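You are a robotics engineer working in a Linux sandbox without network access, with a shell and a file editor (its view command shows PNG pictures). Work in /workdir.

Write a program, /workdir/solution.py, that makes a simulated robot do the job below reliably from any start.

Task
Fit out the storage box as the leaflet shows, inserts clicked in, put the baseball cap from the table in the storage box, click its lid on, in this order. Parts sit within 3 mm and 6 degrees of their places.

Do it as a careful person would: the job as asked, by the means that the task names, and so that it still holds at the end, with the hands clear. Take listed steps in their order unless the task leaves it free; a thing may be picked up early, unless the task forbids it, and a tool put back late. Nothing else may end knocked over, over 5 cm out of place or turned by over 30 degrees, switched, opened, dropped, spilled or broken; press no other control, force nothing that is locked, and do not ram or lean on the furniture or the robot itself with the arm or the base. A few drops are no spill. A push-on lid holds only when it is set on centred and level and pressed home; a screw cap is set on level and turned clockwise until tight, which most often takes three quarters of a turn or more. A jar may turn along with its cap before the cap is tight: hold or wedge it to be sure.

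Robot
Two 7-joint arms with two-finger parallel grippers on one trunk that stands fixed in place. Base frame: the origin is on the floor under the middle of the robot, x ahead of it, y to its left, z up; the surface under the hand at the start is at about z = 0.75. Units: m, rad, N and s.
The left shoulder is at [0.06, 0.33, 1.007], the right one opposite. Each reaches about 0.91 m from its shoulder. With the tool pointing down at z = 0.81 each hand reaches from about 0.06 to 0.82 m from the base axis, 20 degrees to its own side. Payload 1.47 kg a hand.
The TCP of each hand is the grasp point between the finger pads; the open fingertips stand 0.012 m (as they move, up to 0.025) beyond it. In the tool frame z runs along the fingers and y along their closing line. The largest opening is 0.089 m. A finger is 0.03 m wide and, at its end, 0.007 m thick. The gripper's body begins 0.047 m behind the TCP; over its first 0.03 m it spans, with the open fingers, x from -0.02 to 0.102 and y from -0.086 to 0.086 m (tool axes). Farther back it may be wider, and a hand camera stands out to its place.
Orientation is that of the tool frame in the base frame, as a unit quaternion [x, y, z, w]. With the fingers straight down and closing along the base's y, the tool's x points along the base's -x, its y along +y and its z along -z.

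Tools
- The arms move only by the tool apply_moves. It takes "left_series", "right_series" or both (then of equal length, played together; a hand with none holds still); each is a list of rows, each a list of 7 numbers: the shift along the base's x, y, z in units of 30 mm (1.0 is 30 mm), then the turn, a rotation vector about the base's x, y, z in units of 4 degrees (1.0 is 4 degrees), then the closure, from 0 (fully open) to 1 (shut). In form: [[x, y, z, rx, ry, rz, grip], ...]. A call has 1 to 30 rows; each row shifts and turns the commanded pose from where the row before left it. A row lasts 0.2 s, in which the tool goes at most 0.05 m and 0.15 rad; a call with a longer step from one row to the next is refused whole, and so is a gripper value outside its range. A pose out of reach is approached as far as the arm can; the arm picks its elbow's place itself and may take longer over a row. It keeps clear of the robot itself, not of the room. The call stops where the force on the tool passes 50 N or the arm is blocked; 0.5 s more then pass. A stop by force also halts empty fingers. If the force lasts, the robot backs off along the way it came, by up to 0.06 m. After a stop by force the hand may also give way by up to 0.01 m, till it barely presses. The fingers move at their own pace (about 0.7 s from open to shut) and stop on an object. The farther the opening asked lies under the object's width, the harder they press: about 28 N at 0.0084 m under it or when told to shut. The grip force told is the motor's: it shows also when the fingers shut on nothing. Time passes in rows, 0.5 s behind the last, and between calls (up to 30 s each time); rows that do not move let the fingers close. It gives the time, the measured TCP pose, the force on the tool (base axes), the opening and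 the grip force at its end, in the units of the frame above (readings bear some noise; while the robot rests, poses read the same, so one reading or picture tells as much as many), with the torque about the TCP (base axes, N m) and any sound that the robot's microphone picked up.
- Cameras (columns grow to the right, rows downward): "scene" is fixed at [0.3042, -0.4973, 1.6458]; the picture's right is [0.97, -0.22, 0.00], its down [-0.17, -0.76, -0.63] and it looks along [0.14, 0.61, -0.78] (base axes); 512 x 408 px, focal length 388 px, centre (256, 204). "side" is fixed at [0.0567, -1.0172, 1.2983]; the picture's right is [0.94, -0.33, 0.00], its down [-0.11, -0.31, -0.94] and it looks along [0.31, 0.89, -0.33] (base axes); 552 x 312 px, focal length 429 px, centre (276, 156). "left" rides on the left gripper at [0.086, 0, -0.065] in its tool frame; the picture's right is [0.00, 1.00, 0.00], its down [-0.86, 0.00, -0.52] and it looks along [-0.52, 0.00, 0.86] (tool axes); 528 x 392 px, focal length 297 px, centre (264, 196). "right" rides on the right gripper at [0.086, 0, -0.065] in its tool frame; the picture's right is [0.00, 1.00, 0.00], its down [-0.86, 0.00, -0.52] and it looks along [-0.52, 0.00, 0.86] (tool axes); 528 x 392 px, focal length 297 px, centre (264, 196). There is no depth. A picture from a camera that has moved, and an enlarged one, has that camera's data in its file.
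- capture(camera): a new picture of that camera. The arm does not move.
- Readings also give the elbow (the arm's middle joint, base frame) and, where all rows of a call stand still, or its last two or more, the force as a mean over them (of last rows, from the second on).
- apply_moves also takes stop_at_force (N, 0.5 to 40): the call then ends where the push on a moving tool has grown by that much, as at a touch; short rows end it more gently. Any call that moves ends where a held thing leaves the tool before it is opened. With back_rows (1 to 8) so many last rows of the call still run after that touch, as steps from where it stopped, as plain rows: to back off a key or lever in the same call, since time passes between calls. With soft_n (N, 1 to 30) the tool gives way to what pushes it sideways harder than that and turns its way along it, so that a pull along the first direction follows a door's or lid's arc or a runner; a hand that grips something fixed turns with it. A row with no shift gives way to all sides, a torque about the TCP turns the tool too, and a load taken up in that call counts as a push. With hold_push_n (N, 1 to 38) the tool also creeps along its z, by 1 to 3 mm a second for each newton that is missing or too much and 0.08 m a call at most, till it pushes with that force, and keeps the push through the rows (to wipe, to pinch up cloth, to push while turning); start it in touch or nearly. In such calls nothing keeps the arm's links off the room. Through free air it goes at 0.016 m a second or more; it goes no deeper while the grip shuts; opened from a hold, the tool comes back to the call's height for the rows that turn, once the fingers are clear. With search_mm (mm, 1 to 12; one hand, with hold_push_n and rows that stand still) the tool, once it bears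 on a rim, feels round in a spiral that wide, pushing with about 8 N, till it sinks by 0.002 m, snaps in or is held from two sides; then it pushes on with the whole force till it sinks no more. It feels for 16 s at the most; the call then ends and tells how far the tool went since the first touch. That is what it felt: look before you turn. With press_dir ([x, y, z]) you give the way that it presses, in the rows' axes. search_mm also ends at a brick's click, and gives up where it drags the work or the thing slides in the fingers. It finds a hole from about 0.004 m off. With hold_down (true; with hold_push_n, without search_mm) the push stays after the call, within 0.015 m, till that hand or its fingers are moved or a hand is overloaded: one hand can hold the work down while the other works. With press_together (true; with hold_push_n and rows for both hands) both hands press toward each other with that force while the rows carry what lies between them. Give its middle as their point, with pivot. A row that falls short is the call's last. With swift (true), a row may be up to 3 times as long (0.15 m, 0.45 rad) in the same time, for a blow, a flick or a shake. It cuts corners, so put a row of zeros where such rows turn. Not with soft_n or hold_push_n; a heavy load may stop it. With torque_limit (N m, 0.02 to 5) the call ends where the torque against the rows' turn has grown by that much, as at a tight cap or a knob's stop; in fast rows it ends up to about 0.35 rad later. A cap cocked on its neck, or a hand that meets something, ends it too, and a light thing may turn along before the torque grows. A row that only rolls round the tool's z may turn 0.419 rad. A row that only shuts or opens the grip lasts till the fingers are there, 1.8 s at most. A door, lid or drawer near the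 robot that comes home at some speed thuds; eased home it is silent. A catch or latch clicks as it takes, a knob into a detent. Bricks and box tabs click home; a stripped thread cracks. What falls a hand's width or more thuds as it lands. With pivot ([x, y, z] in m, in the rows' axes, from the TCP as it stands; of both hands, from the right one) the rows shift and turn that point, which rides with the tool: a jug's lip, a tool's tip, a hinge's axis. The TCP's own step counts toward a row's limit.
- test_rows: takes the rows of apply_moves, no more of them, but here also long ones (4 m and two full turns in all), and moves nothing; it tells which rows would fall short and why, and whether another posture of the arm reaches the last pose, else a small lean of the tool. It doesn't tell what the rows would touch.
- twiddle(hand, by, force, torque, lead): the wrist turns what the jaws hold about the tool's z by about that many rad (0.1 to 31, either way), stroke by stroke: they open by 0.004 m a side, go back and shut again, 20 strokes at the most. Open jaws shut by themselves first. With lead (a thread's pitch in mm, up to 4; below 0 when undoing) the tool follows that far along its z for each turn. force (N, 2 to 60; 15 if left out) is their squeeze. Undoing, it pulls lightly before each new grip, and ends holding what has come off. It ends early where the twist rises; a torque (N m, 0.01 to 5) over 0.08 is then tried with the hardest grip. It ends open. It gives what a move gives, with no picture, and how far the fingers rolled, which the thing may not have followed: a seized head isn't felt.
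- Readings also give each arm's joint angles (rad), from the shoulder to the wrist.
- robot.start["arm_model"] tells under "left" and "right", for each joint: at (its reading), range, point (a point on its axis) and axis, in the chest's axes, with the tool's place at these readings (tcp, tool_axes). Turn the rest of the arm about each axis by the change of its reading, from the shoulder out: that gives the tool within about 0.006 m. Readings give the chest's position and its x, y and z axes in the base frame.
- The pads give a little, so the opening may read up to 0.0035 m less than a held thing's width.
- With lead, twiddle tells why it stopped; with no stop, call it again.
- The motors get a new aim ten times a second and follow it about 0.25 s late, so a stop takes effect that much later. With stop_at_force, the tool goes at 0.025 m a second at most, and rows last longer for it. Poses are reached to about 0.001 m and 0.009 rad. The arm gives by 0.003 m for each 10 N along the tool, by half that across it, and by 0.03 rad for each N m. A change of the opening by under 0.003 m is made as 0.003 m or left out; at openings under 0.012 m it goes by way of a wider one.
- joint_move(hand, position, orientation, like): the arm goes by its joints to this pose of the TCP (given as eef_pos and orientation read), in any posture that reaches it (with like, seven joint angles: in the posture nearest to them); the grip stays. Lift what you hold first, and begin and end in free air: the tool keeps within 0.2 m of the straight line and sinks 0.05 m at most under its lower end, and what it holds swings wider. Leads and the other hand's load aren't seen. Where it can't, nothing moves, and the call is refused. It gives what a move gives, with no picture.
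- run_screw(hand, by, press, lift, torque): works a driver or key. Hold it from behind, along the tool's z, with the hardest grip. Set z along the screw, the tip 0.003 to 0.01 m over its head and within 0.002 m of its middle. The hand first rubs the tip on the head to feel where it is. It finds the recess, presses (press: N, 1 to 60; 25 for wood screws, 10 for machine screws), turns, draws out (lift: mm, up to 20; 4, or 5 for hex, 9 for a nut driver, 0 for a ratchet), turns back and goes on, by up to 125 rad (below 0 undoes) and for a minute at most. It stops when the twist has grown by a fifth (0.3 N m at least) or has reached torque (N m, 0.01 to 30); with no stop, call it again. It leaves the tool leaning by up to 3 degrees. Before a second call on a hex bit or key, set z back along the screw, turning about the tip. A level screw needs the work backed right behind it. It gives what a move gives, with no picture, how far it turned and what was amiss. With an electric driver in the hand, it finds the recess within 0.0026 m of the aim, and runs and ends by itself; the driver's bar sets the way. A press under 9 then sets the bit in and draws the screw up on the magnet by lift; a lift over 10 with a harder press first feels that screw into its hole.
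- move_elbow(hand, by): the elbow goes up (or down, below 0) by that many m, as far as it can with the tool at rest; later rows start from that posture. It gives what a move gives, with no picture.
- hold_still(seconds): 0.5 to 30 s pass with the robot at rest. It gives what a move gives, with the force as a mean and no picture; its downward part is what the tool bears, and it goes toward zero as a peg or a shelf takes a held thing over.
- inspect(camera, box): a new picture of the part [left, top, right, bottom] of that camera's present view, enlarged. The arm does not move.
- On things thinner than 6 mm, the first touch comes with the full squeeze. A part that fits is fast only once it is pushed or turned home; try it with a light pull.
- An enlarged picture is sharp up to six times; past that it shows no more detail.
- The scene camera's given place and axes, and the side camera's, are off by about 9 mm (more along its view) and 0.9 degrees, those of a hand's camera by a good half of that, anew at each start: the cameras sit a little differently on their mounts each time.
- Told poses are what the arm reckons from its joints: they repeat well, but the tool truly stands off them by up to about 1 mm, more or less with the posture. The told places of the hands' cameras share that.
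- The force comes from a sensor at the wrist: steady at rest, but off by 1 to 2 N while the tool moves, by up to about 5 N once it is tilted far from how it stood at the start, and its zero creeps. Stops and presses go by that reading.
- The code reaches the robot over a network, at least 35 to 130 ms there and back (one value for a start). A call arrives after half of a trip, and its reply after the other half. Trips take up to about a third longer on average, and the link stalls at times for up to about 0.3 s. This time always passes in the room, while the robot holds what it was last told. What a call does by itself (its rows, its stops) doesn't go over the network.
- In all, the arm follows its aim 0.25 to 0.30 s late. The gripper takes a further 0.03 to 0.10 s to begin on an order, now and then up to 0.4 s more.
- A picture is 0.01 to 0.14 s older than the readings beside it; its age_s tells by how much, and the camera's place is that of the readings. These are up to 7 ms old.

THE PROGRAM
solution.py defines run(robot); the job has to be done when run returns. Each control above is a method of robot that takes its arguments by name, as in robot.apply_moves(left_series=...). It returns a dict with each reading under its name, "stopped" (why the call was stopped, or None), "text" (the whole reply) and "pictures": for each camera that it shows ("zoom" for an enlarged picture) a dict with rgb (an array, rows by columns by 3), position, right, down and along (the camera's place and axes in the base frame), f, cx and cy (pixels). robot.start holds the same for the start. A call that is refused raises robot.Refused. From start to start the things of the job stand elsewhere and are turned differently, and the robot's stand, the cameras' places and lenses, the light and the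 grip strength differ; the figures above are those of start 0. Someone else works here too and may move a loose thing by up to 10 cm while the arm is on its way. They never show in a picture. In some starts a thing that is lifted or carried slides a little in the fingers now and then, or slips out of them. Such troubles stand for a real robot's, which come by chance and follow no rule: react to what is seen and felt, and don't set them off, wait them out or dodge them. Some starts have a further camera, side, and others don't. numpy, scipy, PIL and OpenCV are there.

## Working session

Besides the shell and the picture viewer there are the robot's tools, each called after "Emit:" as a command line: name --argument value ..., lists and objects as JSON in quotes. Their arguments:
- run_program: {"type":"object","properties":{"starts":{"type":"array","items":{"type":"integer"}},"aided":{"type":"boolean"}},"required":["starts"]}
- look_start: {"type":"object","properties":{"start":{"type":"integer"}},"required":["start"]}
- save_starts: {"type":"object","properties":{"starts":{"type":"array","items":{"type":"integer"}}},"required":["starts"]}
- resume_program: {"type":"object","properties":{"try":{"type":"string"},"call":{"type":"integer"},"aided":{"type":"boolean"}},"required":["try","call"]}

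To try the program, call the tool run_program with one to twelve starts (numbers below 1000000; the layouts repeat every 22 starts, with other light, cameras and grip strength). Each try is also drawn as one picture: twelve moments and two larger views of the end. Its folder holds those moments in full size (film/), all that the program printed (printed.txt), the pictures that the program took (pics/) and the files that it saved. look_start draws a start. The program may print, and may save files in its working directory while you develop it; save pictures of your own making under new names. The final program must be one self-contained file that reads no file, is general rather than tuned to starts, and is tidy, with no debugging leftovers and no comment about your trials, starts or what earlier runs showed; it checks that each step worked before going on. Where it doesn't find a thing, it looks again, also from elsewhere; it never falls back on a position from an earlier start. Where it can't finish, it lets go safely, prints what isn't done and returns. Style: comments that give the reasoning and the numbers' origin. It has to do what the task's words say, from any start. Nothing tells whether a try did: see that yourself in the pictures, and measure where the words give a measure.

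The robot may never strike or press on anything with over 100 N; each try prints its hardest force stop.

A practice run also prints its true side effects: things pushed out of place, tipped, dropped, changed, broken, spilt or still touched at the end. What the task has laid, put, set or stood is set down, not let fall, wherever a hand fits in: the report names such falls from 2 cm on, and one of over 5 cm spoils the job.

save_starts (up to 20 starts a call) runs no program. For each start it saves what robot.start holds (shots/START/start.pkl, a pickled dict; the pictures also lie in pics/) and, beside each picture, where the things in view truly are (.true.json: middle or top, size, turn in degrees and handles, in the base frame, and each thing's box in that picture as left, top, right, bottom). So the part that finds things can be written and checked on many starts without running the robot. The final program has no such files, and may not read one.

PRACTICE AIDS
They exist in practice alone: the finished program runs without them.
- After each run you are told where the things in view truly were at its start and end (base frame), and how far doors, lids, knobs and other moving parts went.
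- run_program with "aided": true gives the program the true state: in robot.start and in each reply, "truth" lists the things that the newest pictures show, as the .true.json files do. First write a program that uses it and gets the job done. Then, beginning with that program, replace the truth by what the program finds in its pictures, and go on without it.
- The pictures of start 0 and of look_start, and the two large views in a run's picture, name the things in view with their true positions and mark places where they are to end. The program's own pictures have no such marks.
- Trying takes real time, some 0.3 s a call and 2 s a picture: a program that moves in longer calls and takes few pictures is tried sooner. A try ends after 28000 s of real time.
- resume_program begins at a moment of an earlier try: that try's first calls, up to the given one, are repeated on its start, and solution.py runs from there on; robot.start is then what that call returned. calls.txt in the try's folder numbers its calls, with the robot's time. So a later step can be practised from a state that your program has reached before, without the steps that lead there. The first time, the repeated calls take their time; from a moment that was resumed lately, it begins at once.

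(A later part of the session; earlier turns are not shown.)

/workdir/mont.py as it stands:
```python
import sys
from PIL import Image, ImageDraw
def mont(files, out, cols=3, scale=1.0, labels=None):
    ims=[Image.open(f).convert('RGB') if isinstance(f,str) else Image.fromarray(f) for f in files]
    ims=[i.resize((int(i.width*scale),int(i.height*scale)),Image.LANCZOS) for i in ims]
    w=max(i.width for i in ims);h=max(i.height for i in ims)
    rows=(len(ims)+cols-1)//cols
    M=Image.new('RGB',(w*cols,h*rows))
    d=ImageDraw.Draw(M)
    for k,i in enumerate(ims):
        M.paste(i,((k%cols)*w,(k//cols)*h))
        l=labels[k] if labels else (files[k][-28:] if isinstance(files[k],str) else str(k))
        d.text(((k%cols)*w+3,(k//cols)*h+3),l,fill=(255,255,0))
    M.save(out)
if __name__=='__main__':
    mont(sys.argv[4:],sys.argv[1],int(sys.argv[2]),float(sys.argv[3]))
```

```bash
cd /workdir && cat src/c_arm.py && cat src/d_plan.py
```

```text
# ---------------------------------------------------------------- the arms

TRAVEL = TABLE + 0.16         # TCP height at which the fingers and a held part clear the box's rim by 3 cm
SQUEEZE = 0.010               # asking this much under a thing's width gives the full grip


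def hand(facing, lean=0.0):
    """Tool axes with the fingers down and the camera's side towards `facing`; `lean` swings the fingers
    that way, which lifts the camera. At a lean of 31 degrees the camera looks straight down."""
    return turn(UP, facing) @ turn([0, -1, 0], lean) @ np.diag([1.0, -1, -1])


def facing_of(R):
    return bearing(R[:, 1]) + 90


def looking_at(point, distance, facing, slant=0.0):
    """Tool pose whose camera sees the point from that far, slanting outward from straight down."""
    R = hand(facing, 31.15 + slant)
    return Pose(R, point - R @ MOUNT((0, 0, distance)))


class Chain:
    """An arm's joints, for telling beforehand what it can reach."""

    def __init__(self, start, side):
        model, chest = start["arm_model"][side], np.array(start["chest position"])
        self.at, self.limits = np.array(model["at"]), np.array(model["range"])
        self.points, self.axes = np.array(model["point"]) + chest, unit(model["axis"])
        self.tool = Pose(np.array(model["tool_axes"]).T, np.array(model["tcp"]) + chest)
        self.shoulder = self.points[0]

    def forward(self, angles):
        """The tool's pose, and a point on each joint's axis and its direction."""
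        frame, points, axes = Pose(), [], []
        for point, axis, R in zip(self.points, self.axes, Rotation.from_rotvec(self.axes * (angles - self.at)[:, None]).as_matrix()):
            points.append(frame(point))
            axes.append(frame.R @ axis)
            frame = frame * Pose(R, point - R @ point)
        return frame * self.tool, np.array(points), np.array(axes)

    def solve(self, target, seed=None):
        """Joint angles for a pose, 0.1 rad inside the limits, or None. Unless seeded otherwise the arm
        points at the target with its elbow up."""
        if seed is None:
            wrist = target((0, 0, -0.2))
            azimuth = bearing(wrist - self.shoulder)
            roll = np.radians(wrap(facing_of(target.R) - azimuth))
            seed = [np.radians(azimuth) * np.sign(self.axes[0, 2]), 0.2, 0, 1.3, 0, 1.1, roll * np.sign(self.axes[6] @ -self.tool.R[:, 2])]
        angles = np.array(seed, float)
        for _ in range(40):
            pose, points, axes = self.forward(angles)
            # An error of 1 rad is weighed as 0.3 m.
            error = np.r_[target.t - pose.t, 0.3 * Rotation.from_matrix(target.R @ pose.R.T).as_rotvec()]
            if np.linalg.norm(error) < 0.001:
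                return angles
            J = np.r_[np.cross(axes, pose.t - points).T, 0.3 * axes.T]
            step = J.T @ np.linalg.solve(J @ J.T + 3e-4 * np.eye(6), error)
            angles = np.clip(angles + step * min(1, 0.4 / np.abs(step).max()), *(self.limits + [0.1, -0.1]).T)
        return None


class Arm:
    """One arm with its gripper and camera."""

    def __init__(self, robot, side, readings):
        self.robot, self.side, self.readings = robot, side, readings
        self.chain, self.eye = Chain(robot.start, side), Eye()
        self.closure = 1 - min(1.0, self.gap / 0.0885)
        self.snapped = False
        self.free_force = self.force

    # ----- readings

    def read(self, name):
        return np.array(self.readings[f"{self.side}_{name}"])

    @property
    def pose(self):
        return Pose(Rotation.from_quat(self.read("orientation")).as_matrix(), self.read("eef_pos"))

    @property
    def gap(self):
        return float(self.read("finger_gap"))

    @property
    def force(self):
        return self.read("ft_force")

    @property
    def stopped(self):
        return self.readings["stopped"]

    @property
    def gripping(self):
        # The motor's force shows also on nothing, but only with the fingers shut.
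        return self.gap > 0.002 and self.read("grasp_force") > 4

    def note(self, reply):
        self.readings.update(reply)
        heard = " ".join(line for line in reply["text"].splitlines() if line.startswith("heard"))
        self.snapped |= "snap" in heard or "click" in heard
        if "left the tool" in (self.stopped or ""):
            raise Trouble(f"what the {self.side} hand held has slipped out")

    def picture(self):
        return self.robot.capture(camera=self.side)["pictures"][self.side]

    def look(self):
        return View(self.picture(), self.eye, self.pose.t, self.gap)

    # ----- reach

    def azimuth(self, point):
        return bearing(point - self.chain.shoulder)

    def roll(self, target):
        """How far the hand is rolled from facing straight away from the shoulder."""
        return wrap(facing_of(target.R) - self.azimuth(target((0, 0, -0.2))))

    def reaches(self, target):
        """Whether the pose can be reached with 15 mm to spare, and 20 degrees inside the wrist's range of roll."""
        if abs(self.roll(target)) > 155 or np.linalg.norm(target((0, 0, -0.25)) - self.chain.shoulder) > 0.73:
            return False
        return self.chain.solve(target.shifted(0.015 * heading(self.azimuth(target.t)))) is not None

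    # ----- moves

    def play(self, steps, settle=0, **options):
        """Send steps (shift in m, rotation vector in rad), one a row, and then rows at rest."""
        rows = [[*(np.array(step[:3]) / 0.03), *(np.degrees(step[3:]) / 4), self.closure]
                for step in list(steps) + [np.zeros(6)] * settle]
        for first in range(0, len(rows), 30):
            self.note(self.robot.apply_moves(**{f"{self.side}_series": rows[first:first + 30]}, **options))
            if self.stopped:
                return

    def shift(self, by, pace=0.01, settle=0, **options):
        """Shift in a straight line, `pace` metres a row."""
        count = max(1, int(np.ceil(np.linalg.norm(by) / pace)))
        self.play([np.r_[np.divide(by, count), 0, 0, 0]] * count, settle, **options)

    def error_to(self, target):
        here = self.pose
        return np.r_[target.t - here.t, Rotation.from_matrix(target.R @ here.R.T).as_rotvec()]

    def line_to(self, target, pace):
        """Steps along a straight line. The hand turns about the vertical the way round that keeps its roll in range."""
        here = self.pose
        swing = 0.0
        if max(abs(here.R[2, 1]), abs(target.R[2, 1])) < 0.7:
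            before, after = (self.roll(p) + self.azimuth(p((0, 0, -0.2))) for p in (here, target))
            swing = after - before
        rest = Rotation.from_matrix(turn(UP, -swing) @ target.R @ here.R.T).as_rotvec()
        count = int(max(1, np.ceil(np.linalg.norm(target.t - here.t) / pace),
                        np.ceil((np.radians(abs(swing)) + np.linalg.norm(rest)) / min(0.13, 5 * pace))))
        turns = [Rotation.from_rotvec(np.radians(swing) * UP * s) * Rotation.from_rotvec(rest * s) for s in np.linspace(0, 1, count + 1)]
        return [np.r_[(target.t - here.t) / count, (b * a.inv()).as_rotvec()] for a, b in zip(turns, turns[1:])]

    def move(self, target, pace=0.03, within=0.003, guard=None):
        """Go straight to a pose through free air, and correct what the readings show to be left over.
        With a guard (N), meeting something ends the move."""
        options = {"stop_at_force": guard} if guard else {}
        for _ in range(4):
            self.play(self.line_to(target, pace), settle=1, **options)
            error = self.error_to(target)
            left = np.linalg.norm(error * [1, 1, 1, 0.1, 0.1, 0.1])
            if left < within or self.stopped and (guard or left > 0.02):
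                break
        if left > max(2 * within, 0.002):
            raise Trouble(f"the {self.side} hand stopped {left / MM:.0f} mm short ({self.stopped or 'out of reach'})")

    def rise(self, height=TRAVEL):
        if self.pose.t[2] < height - 0.005:
            self.shift((height - self.pose.t[2]) * UP, pace=0.02)

    def travel(self, target, height=TRAVEL, within=0.003):
        """Go to a pose by way of a safe height."""
        if np.linalg.norm((target.t - self.pose.t)[:2]) > 0.04 or np.linalg.norm(self.error_to(target)[3:]) > 0.3:
            self.rise(height)
            if target.t[2] < height - 0.005:
                self.move(Pose(target.R, (*target.t[:2], height)), within=0.01)
        self.move(target, within=within)

    def repose(self, target, seed=None):
        """Go to a pose by the joints, into the posture that Chain.solve finds."""
        angles = self.chain.solve(target, seed)
        if angles is None:
            raise Trouble(f"the {self.side} arm has no posture for a pose it needs")
        self.note(self.robot.joint_move(hand=self.side, position=list(target.t), like=list(angles),
                                        orientation=list(Rotation.from_matrix(target.R).as_quat())))
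        self.move(target)

    def open_to(self, gap):
        self.closure = float(np.clip(1 - gap / OPEN_GAP, 0, 1))
        self.play([], settle=1)

    # ----- contact

    def touch(self, depth):
        """Go down slowly till something bears the hand; tells whether that happened within the depth."""
        bottom, self.free_force = self.pose.t[2] - depth, self.force
        for _ in range(5):
            self.shift(min(-0.0005, bottom - self.pose.t[2]) * UP, pace=0.0015, stop_at_force=3)
            if not self.stopped:
                return False
            # A moving tool's force reading is off by up to 2 N, so the stop is confirmed by a push at rest.
            height = self.pose.t[2]
            self.shift(-0.002 * UP, settle=2)
            if self.force[2] - self.free_force[2] > 1.2:
                self.shift((0.002 - height + self.pose.t[2]) * UP)
                return True
        return False

    def press(self, most, sink=0.004):
        """From a touch, push straight down till something snaps, the force is `most` or the tool has
        sunk that far; then take the load off. The arm gives 0.3 to 0.7 mm a newton and bends outward as
        it does, so each step also takes back what it finds of sideways drift and force."""
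        start, sent, give = self.pose, np.zeros(6), 0.0004
        for _ in range(30):
            push = self.force - self.free_force
            if self.snapped or push[2] > most - 1 or start.t[2] - self.pose.t[2] > sink:
                break
            if push[2] > 8:
                give = np.clip((self.pose.t[2] - start.t[2] - sent[2]) / push[2], 0.0002, 0.001)
            step = self.error_to(start)
            step[:2] += 0.0003 * push[:2]
            step[2] = -min(0.003, (most - push[2]) * give)
            self.play([step])
            if self.stopped:
                return
            sent += step
        self.play([-(sent + self.error_to(start)) / 2] * 2)


# ---------------------------------------------------------------- planning grips

@lru_cache(None)
def hand_points(gap):
    """Points all over the fingers, the gripper, its camera and the wrist, in the tool frame."""
    linkage = np.interp(gap, [0.004, 0.040, OPEN_GAP], [0.0586, 0.073, 0.086])
    body = np.array([[[-0.016, -linkage, -0.075], [0.016, linkage, -0.040]],
                     [[-0.037, -0.060, -0.160], [0.037, 0.060, -0.060]],
                     [[-0.057, -0.025, -0.135], [-0.037, 0.025, -0.100]],         # the box on its back
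                     [[0.068, -0.018, -0.160], [0.104, 0.018, -0.047]],           # the camera on its stalk
                     [[-0.055, -0.055, -0.300], [0.055, 0.055, -0.160]]])
    grids = [np.meshgrid(*(np.linspace(a, b, int((b - a) / step) + 2) for a, b in zip(*block)))
             for blocks, step in ((finger_blocks(gap), 0.008), (body, 0.02)) for block in blocks]
    return np.concatenate([np.stack(grid, -1).reshape(-1, 3) for grid in grids])


class Ground:
    """Heights on a grid over the table: of the floor that parts may lie on, and of all that stands on it.
    What clears them where it ends up also clears them on its way straight down."""
    CELL, CORNER, SHAPE = 0.002, np.array([0.0, -0.8]), (900, 560)
    MARGINS = (0.002, 0.005, 0.010, 0.020, 0.040)

    def __init__(self):
        self.floor = np.full(self.SHAPE, TABLE, np.float32)
        self.top = self.floor.copy()
        self.widened = {}

    def cells(self, points):
        cells = np.round((np.asarray(points)[..., :2] - self.CORNER) / self.CELL).astype(np.int32)
        return np.clip(cells, 0, np.array(self.SHAPE[::-1], np.int32) - 1)

    def cover(self, points):
        return cv2.fillConvexPoly(np.zeros(self.SHAPE, np.uint8), cv2.convexHull(self.cells(points)), 1) > 0

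    def stand(self, points, top=None):
        """Enter a convex thing, as high all over as its highest point."""
        cover = self.cover(points)
        self.top[cover] = np.maximum(self.top[cover], points[:, 2].max() if top is None else top)

    def lay(self, points):
        """Enter a floor, in place of whatever was entered there before."""
        cover = self.cover(points)
        self.floor[cover] = self.top[cover] = points[:, 2].mean()

    def floor_at(self, points):
        return self.floor[tuple(self.cells(points).T[::-1])]

    def room(self, points):
        """The widest of the margins by which the points stay clear of everything sideways; 0 if none."""
        cells, room = tuple(self.cells(points).T[::-1]), 0.0
        for margin in self.MARGINS:
            if margin not in self.widened:
                size = 2 * round(margin / self.CELL) + 1
                self.widened[margin] = cv2.dilate(self.top, cv2.getStructuringElement(cv2.MORPH_ELLIPSE, (size, size)))
            if (points[:, 2] < self.widened[margin][cells] + 0.0005).any():
                break
            room = margin
        return room

    def stance(self, part):
        """A level frame at the part's underside; its x runs along the part, if that has a length.
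        The floor's height is surer than a picture's, unless the part is clearly propped up."""
        floor, underside = self.floor_at(part.pose.t), part.pose.t[2] - (0.010 if part.lying else part.kind.middle)
        yaw = bearing(part.pose.R[:, 2]) if part.lying else part.pose.yaw if part.kind in (Rest, Support) else 0.0
        return Pose.level(*part.pose.t[:2], floor if underside < floor + 0.003 else underside, yaw)


class Grip:
    """One way to take a part, in the frame of its stance. The fingers' lowest corner is `clear` above the
    underside, the middle of their tips `ahead` of the point `at`; they come down `spare` wider than needed.
    seats: the part can go into the box like this. put_lean: the hand's lean for setting it down."""

    def __init__(self, part, facing, lean, clear, ahead=0.0, at=(0, 0), width=None, spare=0.016,
                 seats=False, put_lean=None, cost=0.0):
        self.lean, self.seats, self.cost = lean, seats, cost + (spare < 0.01)
        self.put_lean = lean if put_lean is None else put_lean
        self.width = width or part.kind.width
        self.opening = self.width + spare
        R = hand(facing, lean)
        lowest = (block_corners(finger_blocks(self.width)) @ R[2]).min()
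        reach = ahead - tip_depth(self.width) * np.sin(np.radians(lean))
        self.tool = Pose(R, reach * heading(facing) + [*at, clear - lowest])
        if part.lying:
            inside = Pose(axes_from(heading(0 if facing == 0 else 180), -UP), 0.010 * UP)
        else:
            inside = Pose.level(0, 0, part.kind.middle, 0 if part.kind in (Rest, Support) else facing)
        self.held = self.tool.inverse() * inside


def grips(part):
    """All ways of taking a part. The leans that seat it keep the camera and the gripper's back off the
    box's walls: 15 degrees across the box, 25 along it. Higher grips get the fingers over the board's edge."""
    level = min(part.pose.tilt, 180 - part.pose.tilt) < 6
    for spare in (0.016, 0.008):
        def grip(*where, **how):
            return Grip(part, *where, spare=spare, **how)

        if part.kind is Support:
            # By a rib, where its arch is high. The wrist can't roll to face the robot, so in the box the
            # hand faces the ribs' end.
            for x, y, facing, lean in product((-RIB_X, RIB_X), (0.040, 0.025, 0.055), (90, -90), (0, 15)):
                yield grip(facing, lean, 0.018, at=(x, y), seats=facing == 90, cost=40 * abs(y - 0.04) + lean / 50)
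        elif part.kind is Rest:
            for facing, lean, clear in product((0, 180), (15, 0, 30), (0.003, 0.0095)):
                yield grip(facing, lean, clear, seats=lean == 15, cost=200 * clear)
        elif part.kind is Ring:
            for facing, lean, clear in product(range(0, 360, 15), (25, 10, 40), (0.0015, 0.0055, 0.0095)):
                yield grip(facing, lean, clear, lean / 4 * MM, seats=level and lean == 25 and clear < 0.002, cost=300 * clear)
        elif not part.lying:
            # The lower 13 mm stay free for the socket, which is 9.4 mm deep.
            for facing, lean in product(range(0, 360, 15), (25, 10, 40)):
                yield grip(facing, lean, 0.013, 0.005, seats=level and lean == 25)
        else:
            # A quarter turn about the closing line stands it up. Leaning back by more than 25 degrees would
            # put the camera on the table, forward by more than 65 the gripper's back.
            for facing in (0, 180):
                yield grip(facing, -25, 0.002, 0.003, put_lean=65)
            # Where that doesn't fit, it is first moved into the open, by its side or by its ends.
            for facing, lean, ahead in product((0, 180), (0, 25), (0, -0.008, 0.008)):
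                yield grip(facing, lean, 0.002, ahead, cost=5)
                yield grip(facing + 90, lean, 0.002, ahead, width=0.030, cost=6)


def free_grips(arm, part, ground, seating):
    """The grips that the arm can make without touching anything else, best first."""
    stance, rated = ground.stance(part), []
    for grip in grips(part):
        tool = stance * grip.tool
        if grip.seats or not seating:
            room = ground.room(tool(np.r_[hand_points(grip.opening), hand_points(grip.width)]))
            if room:
                rated.append((grip.cost + 0.008 / room + abs(arm.roll(tool)) / 120, grip, tool))
    for _, grip, tool in sorted(rated, key=lambda r: r[0]):
        if arm.reaches(tool) and arm.reaches(Pose(tool.R, (*tool.t[:2], TRAVEL))):
            yield grip


def free_spot(arm, left, kind, held, lean, ground, nearest_x):
    """The tool pose for setting a held part down in the open, where the left arm can go on with it; or None.
    The spots lie round the middle of the table, which both arms reach."""
    rated, rolls = [], range(-150, 151, 15 if kind is Support else 50)
    for x, y, roll in product(np.arange(nearest_x, 0.62, 0.03), np.arange(-0.21, 0.22, 0.03), rolls):
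        R = hand(arm.azimuth(np.array([x, y, 0])) + roll, lean) @ held.R
        corners = kind.corners @ R.T
        footprint = np.concatenate([share * corners for share in np.linspace(0, 1, 6)]) * [1, 1, 0] + [x, y, 0]
        floors = ground.floor_at(np.r_[footprint, corners + 0.012 * unit(corners) + [x, y, 0]])
        # Small parts need a level floor; the support may lie over the board's edge.
        if kind is not Support and np.ptp(floors) > 0.001:
            continue
        part = Part(kind, Pose(R, (x, y, floors.max() - corners[:, 2].min())))
        tool = part.pose * held.inverse()
        room = ground.room(footprint + (floors.max() + 0.002) * UP)
        if room > 0.005 and (ground.floor_at(footprint) != np.float32(TABLE + BOX_FLOOR + PLATE)).all():
            rated.append((0.04 / room + 8 * np.hypot(x - 0.47, y) + abs(roll) / 120, part, tool))
    for _, part, tool in sorted(rated, key=lambda r: r[0])[:300]:
        if ground.room(tool(hand_points(kind.width + 0.016))) > 0.002 and arm.reaches(tool):
            upright = Part(kind, part.pose if part.lying else Pose.level(*part.pose.t, part.pose.yaw))
            if part.lying or any(free_grips(left, upright, ground, True)):
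                return tool
    return None


# The lid has no handle and is wider than the jaws. It is pinched flat at its near left corner, where
# that stands out over the table's edge. It is hollow, so it sags in the fingers till its underside
# lies on the lower one's tip: 13 mm of hollow over 40 mm of finger are 17 degrees.
LID_PINCH, LID_SAG, LID_GAP = 0.040, 17, 0.012
LID_SEAT = 0.093              # its lower edge above the table when it lies on the box
SIDEWAYS = np.array([-1.3, 1.1, 0.05, 1.15, 1.4, 1.7, -0.7])      # the left arm's posture for a level hand there


def lid_grip(angle):
    """The tool in the lid's frame, its fingers level and turned that far from the lid's length towards the robot's right."""
    half_x, half_y, radius = LID_SIZE
    along = heading(90 - angle)
    corner = np.array([radius - half_x, radius - half_y, LID_TOP / 2])
    return Pose(np.c_[np.cross(UP, along), UP, along], corner + (LID_PINCH - radius - tip_depth(LID_GAP)) * along)


def plan_lid(arm, lid, box, edge):
    """Where to slide the lid, and the grip on it, so that the arm is neither stretched at the table's edge
    nor folded up at the box. Sliding it over 6 cm away from the robot would bring it near the leaflet."""
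    rated = []
    for angle, slide in product(range(15, 76, 5), (0, 0.03, -0.03, 0.06, -0.06)):
        grip = lid_grip(angle)
        low = (lid * grip)(hand_points(0.045))
        outward = edge + 0.008 - low[low[:, 2] < TABLE + 0.004, 1].min()
        place = lid.shifted([slide, max(outward, 0), 0])
        if place.t[1] > edge - 0.035 or slide > 0 and place.t[0] > box.t[0] + 0.01:      # it would tip off
            continue
        pick, put = place * grip, (box * grip).shifted(0.13 * UP)
        back = -pick.R[:, 2]
        for spare in (0.035, 0.015):
            out = spare * heading(arm.azimuth(pick((0, 0, -0.25))))
            postures = [SIDEWAYS]
            for pose in (pick.shifted(out), pick.shifted(0.05 * back + out), pick.shifted(0.26 * UP),
                         put, put.shifted(-0.06 * put.R[:, 2])):
                postures.append(arm.chain.solve(pose, postures[-1]))
                if postures[-1] is None:
                    break
            else:
                folded = max(0, postures[-1][3] - 2.7)
                rated.append((8 * folded + abs(angle - 35) / 40 + 10 * abs(slide) + 0.02 / spare, place, grip))
                break
    if not rated:
        raise Trouble("the arm can't both take the lid where it lies and reach the box with it")
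    return min(rated, key=lambda r: r[0])[1:]
```

```bash
cd /workdir && cat off.py lay.py t11.py && ls exp runs && for f in exp/e3.py exp/e4.py; do echo "## $f"; cat $f; done
```

```text
import pickle,glob,time
for f in sorted(glob.glob('/workdir/src/[ab]_*.py')): exec(compile(open(f).read(),f,'exec'))
from mont import mont
np.set_printoptions(precision=2,suppress=True,linewidth=170)
S=(0,1,2,3,4,5,6,7,9,10,14)
_c={}
def load(s,run='011'):
    if (s,run) in _c: return _c[s,run]
    D=pickle.load(open(f'/workdir/runs/{run}_start{s}/log.pkl','rb'));E={}
    for h in('left','right'):
        e=E[h]=Eye();ps=[c for c in D['log'] if c['cam']==h and c['f']<400 and c['last'][h+'_finger_gap']>.088]
        if not ps: continue
        e.ok=calibrate(e,ps[:3]);balance(e,ps[0])
    for c in D['log']: c['v']=View(c,E[c['cam']],c['last'][c['cam']+'_eef_pos'],c['last'][c['cam']+'_finger_gap'])
    D['E']=E;_c[s,run]=D
    return D
def truth(c,name): return [t for t in c['read']['truth'] if t['name']==name and 'centre' in t]
def draw(v,pts,k=2,col=(255,255,0),im=None):
    im=cv2.resize(v.rgb,None,fx=k,fy=k,interpolation=cv2.INTER_CUBIC).clip(0,255).astype('u1') if im is None else im
    for u in v.project(pts): cv2.circle(im,tuple(np.round((u+.5)*k-.5).astype(int).tolist()),1,col,-1)
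    return im
def loadlog(run):
    D=pickle.load(open(f'/workdir/runs/{run}/log.pkl','rb'))['log']
    for c in D:
        last=[x for x in D if x['cam']==c['cam']][-1]['eye']
        e=Eye();e.mount=Pose(*last[:2]);e.white=last[2]
        c['v']=View(c,e,c['last'][c['cam']+'_eef_pos'],c['last'][c['cam']+'_finger_gap'])
    return D
import json,glob,pickle,numpy as np
def layout(s):
    T={}
    for f in glob.glob(f'/workdir/shots/{s}/pics/*.true.json'):
        d=json.load(open(f));d=d if isinstance(d,list) else d.get('things',d)
        for t in d:
            if 'centre' in t: T[t['name'],tuple(t['centre'])]=t
    return list(T.values())
def one(T,n):
    x=[t for t in T if t['name']==n];return x[0] if x else None
if __name__=='__main__':
    for s in range(22):
        T=layout(s)+(layout(s+22) if s<18 else [])
        b,l,u,c,bd=[one(T,n) for n in('storage box','box lid','crown support','baseball cap','cap storage board')]
        az=np.degrees(np.arctan2(u['centre'][1]-.33,u['centre'][0]-.06))
        print(s,'box',b['centre'][:2],b['yaw'],'lid',l and l['centre'][:2],l and l['yaw'],'sup',u['centre'][:2],u['yaw'],'roll %.0f'%((u['yaw']+90-az+180)%360-180),'cap',c['centre'][:2],'board',bd['centre'][:2],bd['yaw'])
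    st=pickle.load(open('shots/0/start.pkl','rb'));m=st['arm_model']['left']
    print(np.round(m['range'],2).tolist());print(np.round(m['point'],3).tolist())
import glob,pickle
for f in sorted(glob.glob('/workdir/src/[abc]_*.py')): exec(compile(open(f).read(),f,'exec'))
from lay import *
np.set_printoptions(precision=2,suppress=True,linewidth=170)
st=pickle.load(open('shots/0/start.pkl','rb'));C=Chain(st,'left')
print(C.at,C.axes,C.points,C.tool.t)
def seg(p,a,b):
    t=np.clip((p-a)@(b-a)/((b-a)@(b-a)),0,1);return np.linalg.norm(p-a-t*(b-a))
def clear(q):
    T,P,A=C.forward(q);sh=C.shoulder
    pts=[P[4]+s*(P[6]-P[4]) for s in(0,.5,1)]+[T((0,0,-z)) for z in(.25,.15,.08)]
    return min(seg(p,sh-.27*UP,sh) for p in pts),min(p[2] for p in pts)-.75,P[3][2]-.75
for s in range(22):
    T=layout(s);b,l=one(T,'storage box'),one(T,'box lid')
    edge=round((l['centre'][1]+.085)/.05)*.05
    lid=Pose.level(l['centre'][0],edge-.045,.7575,l['yaw']+90);box=Pose.level(*b['centre'][:2],.885,b['yaw']+90)
    out=[]
    for az in(-15,-28,-40,-55,-70,-90):
        g=Pose(np.c_[heading(az+90),UP,heading(az)],np.array([-.1285,.0615,0])+(.04-.055-.025)*heading(az))
        q=np.array([-1.3,1.1,0.05,1.15,1.4,1.7,-0.7]);r=[]
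        for P in((lid*g).shifted(-.06*heading(az)),lid*g,(lid*g).shifted(.26*UP),(box*g).shifted(.13*UP),box*g,(box*g).shifted(-.07*heading(az))):
            q2=C.solve(P,q)
            if q2 is None: r.append(None)
            else: q=q2;r.append(q2)
        if any(x is None for x in r[:3]): out.append('%4d  pick-- '%az+' '*9)
        elif any(x is None for x in r): out.append('%4d  put--  '%az+' '*9)
        else: out.append('%4d j4 %.2f c%.2f z%.2f'%(az,max(x[3] for x in r),min(clear(x)[0] for x in r),min(clear(x)[1] for x in r[3:])))
    print('%2d'%s,'|'.join(out))
exp:
e1.py
e2.py
e3.py
e4.py
e5.py
e6.py
e7.py
e8.py
e9.py

runs:
003_start0
004_start0
005_start0
006_start0
007_start11
007_start12
007_start13
007_start15
007_start19
008_start0
009_start11
010_start11
011_start0
011_start1
011_start10
011_start14
011_start2
011_start3
011_start4
011_start5
011_start6
011_start7
011_start9
012_start0
013_start0
014_start0
015_start0
016_start0
017_start0
018_start0
019_start0
020_start0
021_start0
022_start0
023_start0
## exp/e3.py
def grip_pose(centre,floor,facing,lean,width,ahead,clear=.002):
    R=hand(facing,lean);tip=tip_depth(width)
    z=floor+clear-(block_corners(finger_blocks(width)[:2]).reshape(-1,3)@R[2]).min()
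    return Pose(R,np.r_[centre[:2],z]+(ahead-tip*np.sin(np.radians(lean)))*heading(facing))
def press(a,F,step=.003):
    p0=a.pose;f0=a.force;tot=np.zeros(6);a.clicked=False
    for k in range(25):
        e=a.error_to(p0);f=a.force-f0
        if f[2]>F or a.clicked: break
        d=np.r_[e[:2],-step,e[3:]];tot+=d
        a.play([d]);print('  p',(tot[:3]*1000).round(1),(a.error_to(p0)[:3]*-1000).round(1),np.degrees(-a.error_to(p0)[3:]).round(1),(a.force-f0).round(1),a.stopped or '')
        if a.stopped: break
    return tot
def fit(L,kind,part,sup,seat,facing,lean,ahead,pf,F=25):
    L.open_to(kind.width+.022);floor=part.pose.t[2]-kind.height/2
    L.travel(grip_pose(part.pose.t,floor,pf,lean,kind.width,ahead).shifted(.05*UP));tag('pre');v=L.look()
    part=Part.fitted(kind,[v],[part.pose],[.005,.005,.005,8,8,8],(10,5,2,2));print(kind.name,part.pose.t,part.pose.tilt,part.share);show(kind.name,part.pose.t)
    if kind is Rest: pf=pf+wrap(part.pose.yaw-pf,180)
    T=grip_pose(part.pose.t,floor,pf,lean,kind.width,ahead,.002 if kind is not Capsule else .013);L.move(T.shifted(.02*UP),within=.001);L.move(T,.004,.001)
    L.open_to(kind.width-SQUEEZE);say(L,'grip');held=L.pose.inverse()*Pose.level(*part.pose.t[:2],floor+kind.height/2,pf)
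    L.rise();tag('held');v=L.look();t=tru(kind.name,L.pose.t+.01*heading(pf));print('held',held.t,t and L.pose.inverse()(t['centre']))
    goal=lambda:sup*Pose.level(*seat,PLATE+kind.height/2,facing)
    for hgt in(.09,.024):
        L.travel((goal()*held.inverse()).shifted(hgt*UP),within=.001);tag('over');v=L.look()
        p=Part.fitted(kind,[v],[L.pose*held],[.003,.001,.003,.5,4,.5],(6,3,2,2));print(' inhand',dp(L.pose*held,p.pose),p.share);held=L.pose.inverse()*p.pose
        s,sh,n=fit_pose([v],sup,support_contours,[.003,.003,.002,.2,.2,1],(6,3,2,2));print(' sup',s.t,s.yaw,sh,n);sup=Pose.level(*s.t,s.yaw)
    T=goal()*held.inverse();L.move(T.shifted(.018*UP),.004,.0003)
    L.touch(-.022*UP,2,.001);say(L,'touch');print('  vs goal',dp(T,L.pose))
    tot=press(L,F);L.play([-tot/2]*2);say(L,'back');print('  vs goal',dp(T,L.pose))
    tag('in');L.look();show(kind.name,goal().t)
    L.shift(.004*UP,.001);say(L,'pull');L.shift(-.004*UP,.002)
    L.open_to(kind.width+.005);L.shift(.04*UP,.005);L.rise();L.open_to(1)
    L.travel(looking_at(sup.t,.3,0));tag('done');L.look();show(kind.name,goal().t);show('crown support');show('storage box')
    return sup
def experiment(robot):
    L,R=resume(robot);L.play([],1)
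    sup=find_support(L.look());print(sup.t,sup.yaw)
    sup=fit(L,Ring,Part(Ring,Pose.level(.386,-.114,.766,0)),sup,RING_PEGS[0],90,25,.004,-20,30)
    c=Part(Capsule,Pose(axes_from(heading(5),UP),[.552,-.114,.768]))
    L.open_to(.04);L.travel(looking_at(c.pose.t,.2,0));tag('c');v=L.look()
    c=Part.fitted(Capsule,[v],[c.pose],[.005,.005,.005,8,8,8],(10,5,2,2));print(c.pose.t,c.pose.R[:,2],c.share);show(c.kind.name,c.pose.t)
    f=wrap(bearing(c.pose.R[:,2]),180)
    T=grip_pose(c.pose.t,.758,f,-25,.02,.003);L.travel(T.shifted(.04*UP));L.look();L.move(T,.004,.001);L.open_to(.01);say(L,'grip')
    held=L.pose.inverse()*Pose(axes_from(-heading(f),UP),[*c.pose.t[:2],.768]);print(held.t,held.R[:,2])
    L.rise(.85);L.look()
    for f2 in(-60,-90,-30,0,-120):
        R2=hand(f2,65);T=Pose(R2,np.array([.47,.03,.758+.015])-R2@held.t)
        print(f2,L.reaches(T))
        if L.reaches(T): break
    print((T*held).R[:,2])
    L.move(T.shifted(.06*UP));L.look();L.move(T.shifted(.004*UP),.01,.001);L.touch(-.008*UP,2,.001);say(L,'stand');print(dp(T,L.pose));L.open_to(.04);L.look();L.shift(.06*UP);L.look();show(c.kind.name,T(held.t))
    sup=fit(L,Capsule,Part(Capsule,Pose.level(.47,.03,.773,0)),sup,SOCKETS[0],90,25,.004,-20,30)
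## exp/e4.py
def grip_pose(centre,floor,facing,lean,width,ahead,clear=.002):
    R=hand(facing,lean);tip=tip_depth(width)
    z=floor+clear-(block_corners(finger_blocks(width)[:2]).reshape(-1,3)@R[2]).min()
    return Pose(R,np.r_[centre[:2],z]+(ahead-tip*np.sin(np.radians(lean)))*heading(facing))
def press(a,F,step=.003):
    p0=a.pose;f0=a.force;tot=np.zeros(6);a.snapped=False
    for k in range(25):
        e=a.error_to(p0);f=a.force-f0
        if f[2]>F or a.snapped: break
        d=np.r_[e[:2],-step,e[3:]];tot+=d
        a.play([d]);print('  p',(tot[:3]*1000).round(1),(a.error_to(p0)[:3]*-1000).round(1),np.degrees(-a.error_to(p0)[3:]).round(1),(a.force-f0).round(1),a.stopped or '')
        if a.stopped: break
    return tot
def fit(L,kind,part,sup,seat,facing,lean,ahead,pf,F=25):
    L.open_to(kind.width+.022);floor=part.pose.t[2]-kind.height/2
    L.travel(grip_pose(part.pose.t,floor,pf,lean,kind.width,ahead).shifted(.05*UP));tag('pre');v=L.look()
    part=Part.fitted(kind,[v],[part.pose],[.005,.005,.005,8,8,8],(10,5,2,2));print(kind.name,part.pose.t,part.pose.tilt,part.share);show(kind.name,part.pose.t)
    if kind is Rest: pf=pf+wrap(part.pose.yaw-pf,180)
    T=grip_pose(part.pose.t,floor,pf,lean,kind.width,ahead,.002 if kind is not Capsule else .013);L.move(T.shifted(.02*UP),within=.001);L.move(T,.004,.001)
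    L.open_to(kind.width-SQUEEZE);say(L,'grip');held=L.pose.inverse()*Pose.level(*part.pose.t[:2],floor+kind.height/2,pf)
    L.rise();tag('held');v=L.look();t=tru(kind.name,L.pose.t+.01*heading(pf));print('held',held.t,t and L.pose.inverse()(t['centre']))
    goal=lambda:sup*Pose.level(*seat,PLATE+kind.height/2,facing)
    for hgt in(.09,.024):
        L.travel((goal()*held.inverse()).shifted(hgt*UP),within=.001);tag('over');v=L.look()
        p=Part.fitted(kind,[v],[L.pose*held],[.003,.001,.003,.5,4,.5],(6,3,2,2));print(' inhand',dp(L.pose*held,p.pose),p.share);held=L.pose.inverse()*p.pose
        s,sh,n=fit_pose([v],sup,support_contours,[.003,.003,.002,.2,.2,1],(6,3,2,2));print(' sup',s.t,s.yaw,sh,n);sup=Pose.level(*s.t,s.yaw)
    T=goal()*held.inverse();L.move(T.shifted(.018*UP),.004,.0003)
    L.touch(-.022*UP,2,.001);say(L,'touch');print('  vs goal',dp(T,L.pose))
    tot=press(L,F);L.play([-tot/2]*2);say(L,'back');print('  vs goal',dp(T,L.pose))
    tag('in');L.look();show(kind.name,goal().t)
    L.open_to(kind.width+.005);L.shift(.04*UP,.005);L.rise();L.open_to(1)
    L.travel(looking_at(sup.t,.3,0));tag('done');L.look();show(kind.name,goal().t);show('crown support');show('storage box')
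    return sup

def experiment(robot):
    L,R=resume(robot);L.play([],1)
    sup=find_support(L.look());print(sup.t,sup.yaw)
    c=Part(Capsule,Pose(axes_from(heading(5),UP),[.552,-.114,.768]))
    R.open_to(.04);R.travel(looking_at(c.pose.t,.2,0));tag('c');v=R.look()
    c=Part.fitted(Capsule,[v],[c.pose],[.005,.005,.005,8,8,8],(10,5,2,2));print(c.pose.t,c.pose.R[:,2],c.share);show(c.kind.name,c.pose.t)
    f=wrap(bearing(c.pose.R[:,2]),180)
    T=grip_pose(c.pose.t,.758,f,-25,.02,.003);print(R.reaches(T));R.travel(T.shifted(.04*UP));R.look();R.move(T,.004,.001);R.open_to(.01);say(R,'grip')
    held=R.pose.inverse()*Pose(axes_from(-heading(f),UP),[*c.pose.t[:2],.768]);print(held.t,held.R[:,2])
    R.rise(.85);v=R.look()
    p=Part.fitted(Capsule,[v],[R.pose*held],[.003,.001,.003,4,4,4],(6,3,2,2));print(' inhand',dp(R.pose*held,p.pose),p.share)
    for f2 in(40,20,60,0,80):
        R2=hand(f2,65);T=Pose(R2,np.array([.47,.03,.758+.015])-R2@held.t)
        print(f2,R.reaches(T))
        if R.reaches(T): break
    print((T*held).R[:,2])
    R.move(T.shifted(.06*UP));R.look();R.move(T.shifted(.004*UP),.01,.001);R.touch(-.008*UP,2,.001);say(R,'stand');print(dp(T,R.pose));R.open_to(.04);R.look();R.shift(.06*UP);R.look();show(c.kind.name,T(held.t))
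    R.travel(looking_at(np.array([.45,-.45,TABLE]),.45,0))
    sup=fit(L,Capsule,Part(Capsule,Pose.level(.47,.03,.773,0)),sup,SOCKETS[0],90,25,.004,-20,30)
```

```bash
cd /workdir && for f in exp/e2.py exp/e5.py exp/e6.py exp/e7.py exp/e8.py exp/e9.py; do echo "## $f"; cat $f; done
```

```text
## exp/e2.py
def grip_pose(centre,floor,facing,lean,width,ahead,clear=.002):
    R=hand(facing,lean);tip=tip_depth(width)
    z=floor+clear-(block_corners(finger_blocks(width)[:2]).reshape(-1,3)@R[2]).min()
    return Pose(R,np.r_[centre[:2],z]+(ahead-tip*np.sin(np.radians(lean)))*heading(facing))
def press(a,F,step=.002):
    p0=a.pose;f0=a.force;tot=np.zeros(6);a.clicked=False
    for k in range(25):
        e=a.error_to(p0);f=a.force-f0
        if f[2]>F or a.clicked: break
        d=np.r_[e[:2],-step,e[3:]];tot+=d
        a.play([d]);print('  p',(tot[:3]*1000).round(1),(a.error_to(p0)[:3]*-1000).round(1),np.degrees(-a.error_to(p0)[3:]).round(1),(a.force-f0).round(1),a.stopped or '')
        if a.stopped: break
    return tot
def fit(L,kind,part,sup,seat,facing,lean,ahead,pf,F=25):
    L.open_to(kind.width+.022);floor=part.pose.t[2]-kind.height/2
    L.travel(grip_pose(part.pose.t,floor,pf,lean,kind.width,ahead).shifted(.05*UP));tag('pre');v=L.look()
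    part=Part.fitted(kind,[v],[part.pose],[.005,.005,.005,8,8,8],(10,5,2,2));print(kind.name,part.pose.t,part.pose.tilt,part.share);show(kind.name,part.pose.t)
    if kind is Rest: pf=pf+wrap(part.pose.yaw-pf,180)
    T=grip_pose(part.pose.t,.758,pf,lean,kind.width,ahead);L.move(T.shifted(.02*UP),within=.001);L.move(T,.004,.001)
    L.open_to(kind.width-SQUEEZE);say(L,'grip');held=L.pose.inverse()*Pose.level(*part.pose.t[:2],.758+kind.height/2,pf)
    L.rise();tag('held');v=L.look()
    goal=lambda:sup*Pose.level(*seat,PLATE+kind.height/2,facing)
    for hgt in(.09,.024):
        L.travel((goal()*held.inverse()).shifted(hgt*UP),within=.001);tag('over');v=L.look()
        p=Part.fitted(kind,[v],[L.pose*held],[.003,.001,.003,.5,4,.5],(6,3,2,2));print(' inhand',dp(L.pose*held,p.pose),p.share);held=L.pose.inverse()*p.pose
        s,sh,n=fit_pose([v],sup,support_contours,[.003,.003,.002,.2,.2,1],(6,3,2,2));print(' sup',s.t,s.yaw,sh,n);sup=Pose.level(*s.t,s.yaw)
    T=goal()*held.inverse();L.move(T.shifted(.018*UP),.004,.0003)
    L.touch(-.022*UP,2,.001);say(L,'touch');print('  vs goal',dp(T,L.pose))
    tot=press(L,F);L.play([-tot/2]*2);say(L,'back');print('  vs goal',dp(T,L.pose))
    tag('in');L.look();show(kind.name,goal().t)
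    L.shift(.004*UP,.001);say(L,'pull');L.shift(-.004*UP,.002)
    L.open_to(kind.width+.005);L.shift(.04*UP,.005);L.rise();L.open_to(1)
    L.travel(looking_at(sup.t,.3,0));tag('done');L.look();show(kind.name,goal().t);show('crown support');show('storage box')
    return sup
def experiment(robot):
    L,R=resume(robot)
    sup=find_support(L.look());print(sup.t,sup.yaw)
    sup=fit(L,Rest,Part(Rest,Pose.level(.39,-.218,.768,0)),sup,REST_SEAT,0,15,0,0)
    sup=fit(L,Ring,Part(Ring,Pose.level(.386,-.114,.766,0)),sup,RING_PEGS[0],90,25,.004,-20)
## exp/e5.py
def others(robot):
    robot.capture(camera='scene');robot.capture(camera='side')
def cap():
    t=tru('baseball cap');print('   cap',t['centre'],t['top_z'],t['own_corners'],t['lies_open'])
def experiment(robot):
    L,R=resume(robot);L.play([],1)
    L.travel(looking_at(np.array([.75,.15,TABLE]),.33,0));tag('cap');v=L.look();cap()
    m=v.colour_mask((.1,.7),(.08,.8));ch=Map(v,.775,.001);sc=ch.disc_mean(ch.of(m),.014);P=ch.peaks(sc,.3,.03);print(P,[ch.value(sc,p) for p in P])
    F=P[0]
    R.travel(looking_at(np.array([.72,.25,.85]),.42,50,45),TABLE+.25)
    L.open_to(.06)
    Rr=hand(0,25);T=Pose(Rr,np.r_[F[:2],TABLE]+.024*UP-.008*heading(0))
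    L.travel(T.shifted(.06*UP));L.look()
    for k in range(12):
        L.shift(-.005*UP,.005);say(L,'down')
        if L.force[2]>4: break
    L.look();R.look()
    L.open_to(0);say(L,'grip');L.look();R.look();cap()
    for h in(.04,.06,.1):
        L.shift(h*UP,.01,2);say(L,'up');L.look();R.look();cap()
    others(robot)
    L.move(Pose(Rr,[.64,.40,L.pose.t[2]]),.015);L.look();R.look();cap();others(robot)
## exp/e6.py
def others(robot):
    robot.capture(camera='scene');robot.capture(camera='side')
def cap():
    t=tru('baseball cap');print('   cap',t['centre'],t['top_z'],t['own_corners'],t['lies_open'])
def experiment(robot):
    L,R=resume(robot);L.closure=1.0;L.play([],1)
    Rr=hand(0,25)
    L.move(Pose(Rr,[.742,.16,1.04]),.015)
    R.move(looking_at(np.array([.65,.40,.82]),.42,65,50))
    L.move(Pose(Rr,[.69,.40,1.04]),.015);L.look();R.look();cap()
    for x,z in((.69,.93),(.66,.88),(.635,.85),(.635,.825)):
        L.move(Pose(Rr,[x,.40,z]),.008);say(L,'down');L.look();R.look();cap()
    L.open_to(.04);L.shift(.08*UP,.01);R.look();cap()
    L.open_to(1);L.travel(looking_at(np.array([.65,.40,TABLE]),.36,0));L.look();R.look();cap();others(robot)
## exp/e7.py
def others(robot):
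    robot.capture(camera='scene');robot.capture(camera='side')
def st(n):
    t=tru(n);print('   ',n,t['centre'],t['yaw'],t['tilt'],t['foot_top_z'])
def experiment(robot):
    L,R=resume(robot);L.play([],1)
    P=np.array([.6,.71,TABLE]);L.travel(looking_at(P,.36,20));v=L.look()
    lid=find_clear(v,LID_LINES,TABLE);edge=find_table_edge(v,lid);print(lid.t,lid.yaw,edge);st('box lid')
    corner=lid((-.1165+.055,-.1835+.055,0));print(corner)
    by=edge+.008-corner[1]+.0;print('drag',by)
    by=edge-.045-lid.t[1];print('drag',by)
    az=L.azimuth(lid.t);Rr=hand(az,15);P=lid.t+[0,-.03,LID_TOP]
    T=Pose(Rr,P-Rr@[-.012,0,tip_depth(.06)]);L.open_to(.06)
    L.travel(T.shifted(.008*UP));L.touch(-.015*UP,3);say(L,'touch');print(dp(T,L.pose))
    L.shift(-.002*UP);say(L,'p');L.shift([0,by,0],.005,1);say(L,'dragged');L.shift(.05*UP);L.open_to(1)
    L.travel(looking_at(lid.t+[0,by,0],.36,20));v=L.look()
    lid=find_clear(v,LID_LINES,TABLE);edge=find_table_edge(v,lid);print(lid.t,lid.yaw,edge);st('box lid')
    R.move(looking_at(np.array([.55,.62,.80]),.55,80,58))
    az=lid.yaw+90-28;Rr=np.c_[heading(az+90),UP,heading(az)]
    corner=lid((-.1165+.055,-.1835+.055,.0075));tip=corner+(.040-.055)*heading(az);print('tip',tip)
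    T=Pose(Rr,tip-tip_depth(.012)*heading(az));L.open_to(.045)
    A=T.shifted(-.06*heading(az))
    L.repose(A.shifted(.2*UP),[-1.19,1.2,0.08,1.2,1.48,1.55,-0.77]);print(L.read('joint angles'))
    L.move(A,.015,.001);say(L,'low');L.look();R.look();others(robot)
    L.move(T,.005,.001,guard=6);say(L,'in');L.look();R.look();st('box lid')
    L.open_to(0);say(L,'grip');L.look();R.look();st('box lid')
    for h in(.05,.05,.05,.1):
        L.shift(h*UP,.008,3);say(L,'up');L.look();R.look();st('box lid')
    others(robot);print(T.t,az)
## exp/e8.py
def others(robot):
    robot.capture(camera='scene');robot.capture(camera='side')
def st(n):
    t=tru(n);print('   ',n,t['centre'],t['yaw'],t['tilt'],t['foot_top_z'])
def experiment(robot):
    L,R=resume(robot);L.closure=1.;L.play([],1)
    lid=Pose.level(.5978,.7525,.75,-91.85);az=-29.85
    held=Pose(np.c_[heading(az+90),UP,heading(az)],[.4367,.8379,.7575]).inverse()*lid
    box=Pose.level(.6517,.4012,.85-.008,-89.7)
    T=box*held.inverse();f=T.R[:,2];span=.385
    def at(d,over=.006): return T.shifted(span*np.sin(np.radians(d))*UP+(over+span*(1-np.cos(np.radians(d))))*f)
    R.move(looking_at(np.array([.62,.42,.84]),.42,65,55))
    L.move(at(17).shifted(.05*UP),.015,.001);say(L,'over');L.look();R.look();st('box lid');print(L.read('joint angles'))
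    for d in(17,13,9,5.5):
        L.move(at(d),.005,.001,guard=6);say(L,d);L.look();R.look();st('box lid');st('storage box')
    L.open_to(.022);say(L,'open');R.look();st('box lid')
    for k in range(5):
        L.shift(-.011*f-.002*UP*(k<4),.003,1);say(L,'out');R.look();st('box lid');st('storage box')
    L.shift(-.02*f);L.shift(.15*UP);L.repose(looking_at(np.array([.652,.4,.86]),.3,0));L.open_to(1);L.look();st('box lid');others(robot)
## exp/e9.py
def grip_pose(centre,floor,facing,lean,width,ahead,clear=.002):
    R=hand(facing,lean);tip=tip_depth(width)
    z=floor+clear-(block_corners(finger_blocks(width)[:2]).reshape(-1,3)@R[2]).min()
    return Pose(R,np.r_[centre[:2],z]+(ahead-tip*np.sin(np.radians(lean)))*heading(facing))
def press(a,F,step=.003):
    p0=a.pose;f0=a.force;tot=np.zeros(6);a.snapped=False
    for k in range(25):
        e=a.error_to(p0);f=a.force-f0
        if f[2]>F or a.snapped: break
        d=np.r_[e[:2],-step,e[3:]];tot+=d
        a.play([d]);print('  p',(tot[:3]*1000).round(1),(a.error_to(p0)[:3]*-1000).round(1),np.degrees(-a.error_to(p0)[3:]).round(1),(a.force-f0).round(1),a.stopped or '')
        if a.stopped: break
    return tot

def st(n):
    t=tru(n);print('   ',n,t['centre'],t['yaw'],t['tilt'],t['foot_top_z'])
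def experiment(robot):
    L,R=resume(robot);L.play([],1)
    v=L.look();l=find_clear(v,LID_LINES,.843,range(80,101,2));print(l and (l.t,l.yaw))
    L.open_to(0);T=Pose(hand(0,0),[.652,.40,.859+.0243])
    L.travel(T.shifted(.012*UP),.95);L.touch(-.02*UP,3);say(L,'touch');print(dp(T,L.pose))
    tot=press(L,45);L.play([-tot/2]*2);say(L,'back');L.shift(.1*UP);L.open_to(1);L.travel(looking_at(np.array([.652,.4,.86]),.3,0));v=L.look();st('box lid');st('storage box')
    l=find_clear(v,LID_LINES,.841,range(80,101,2));print(l and (l.t,l.yaw))
```

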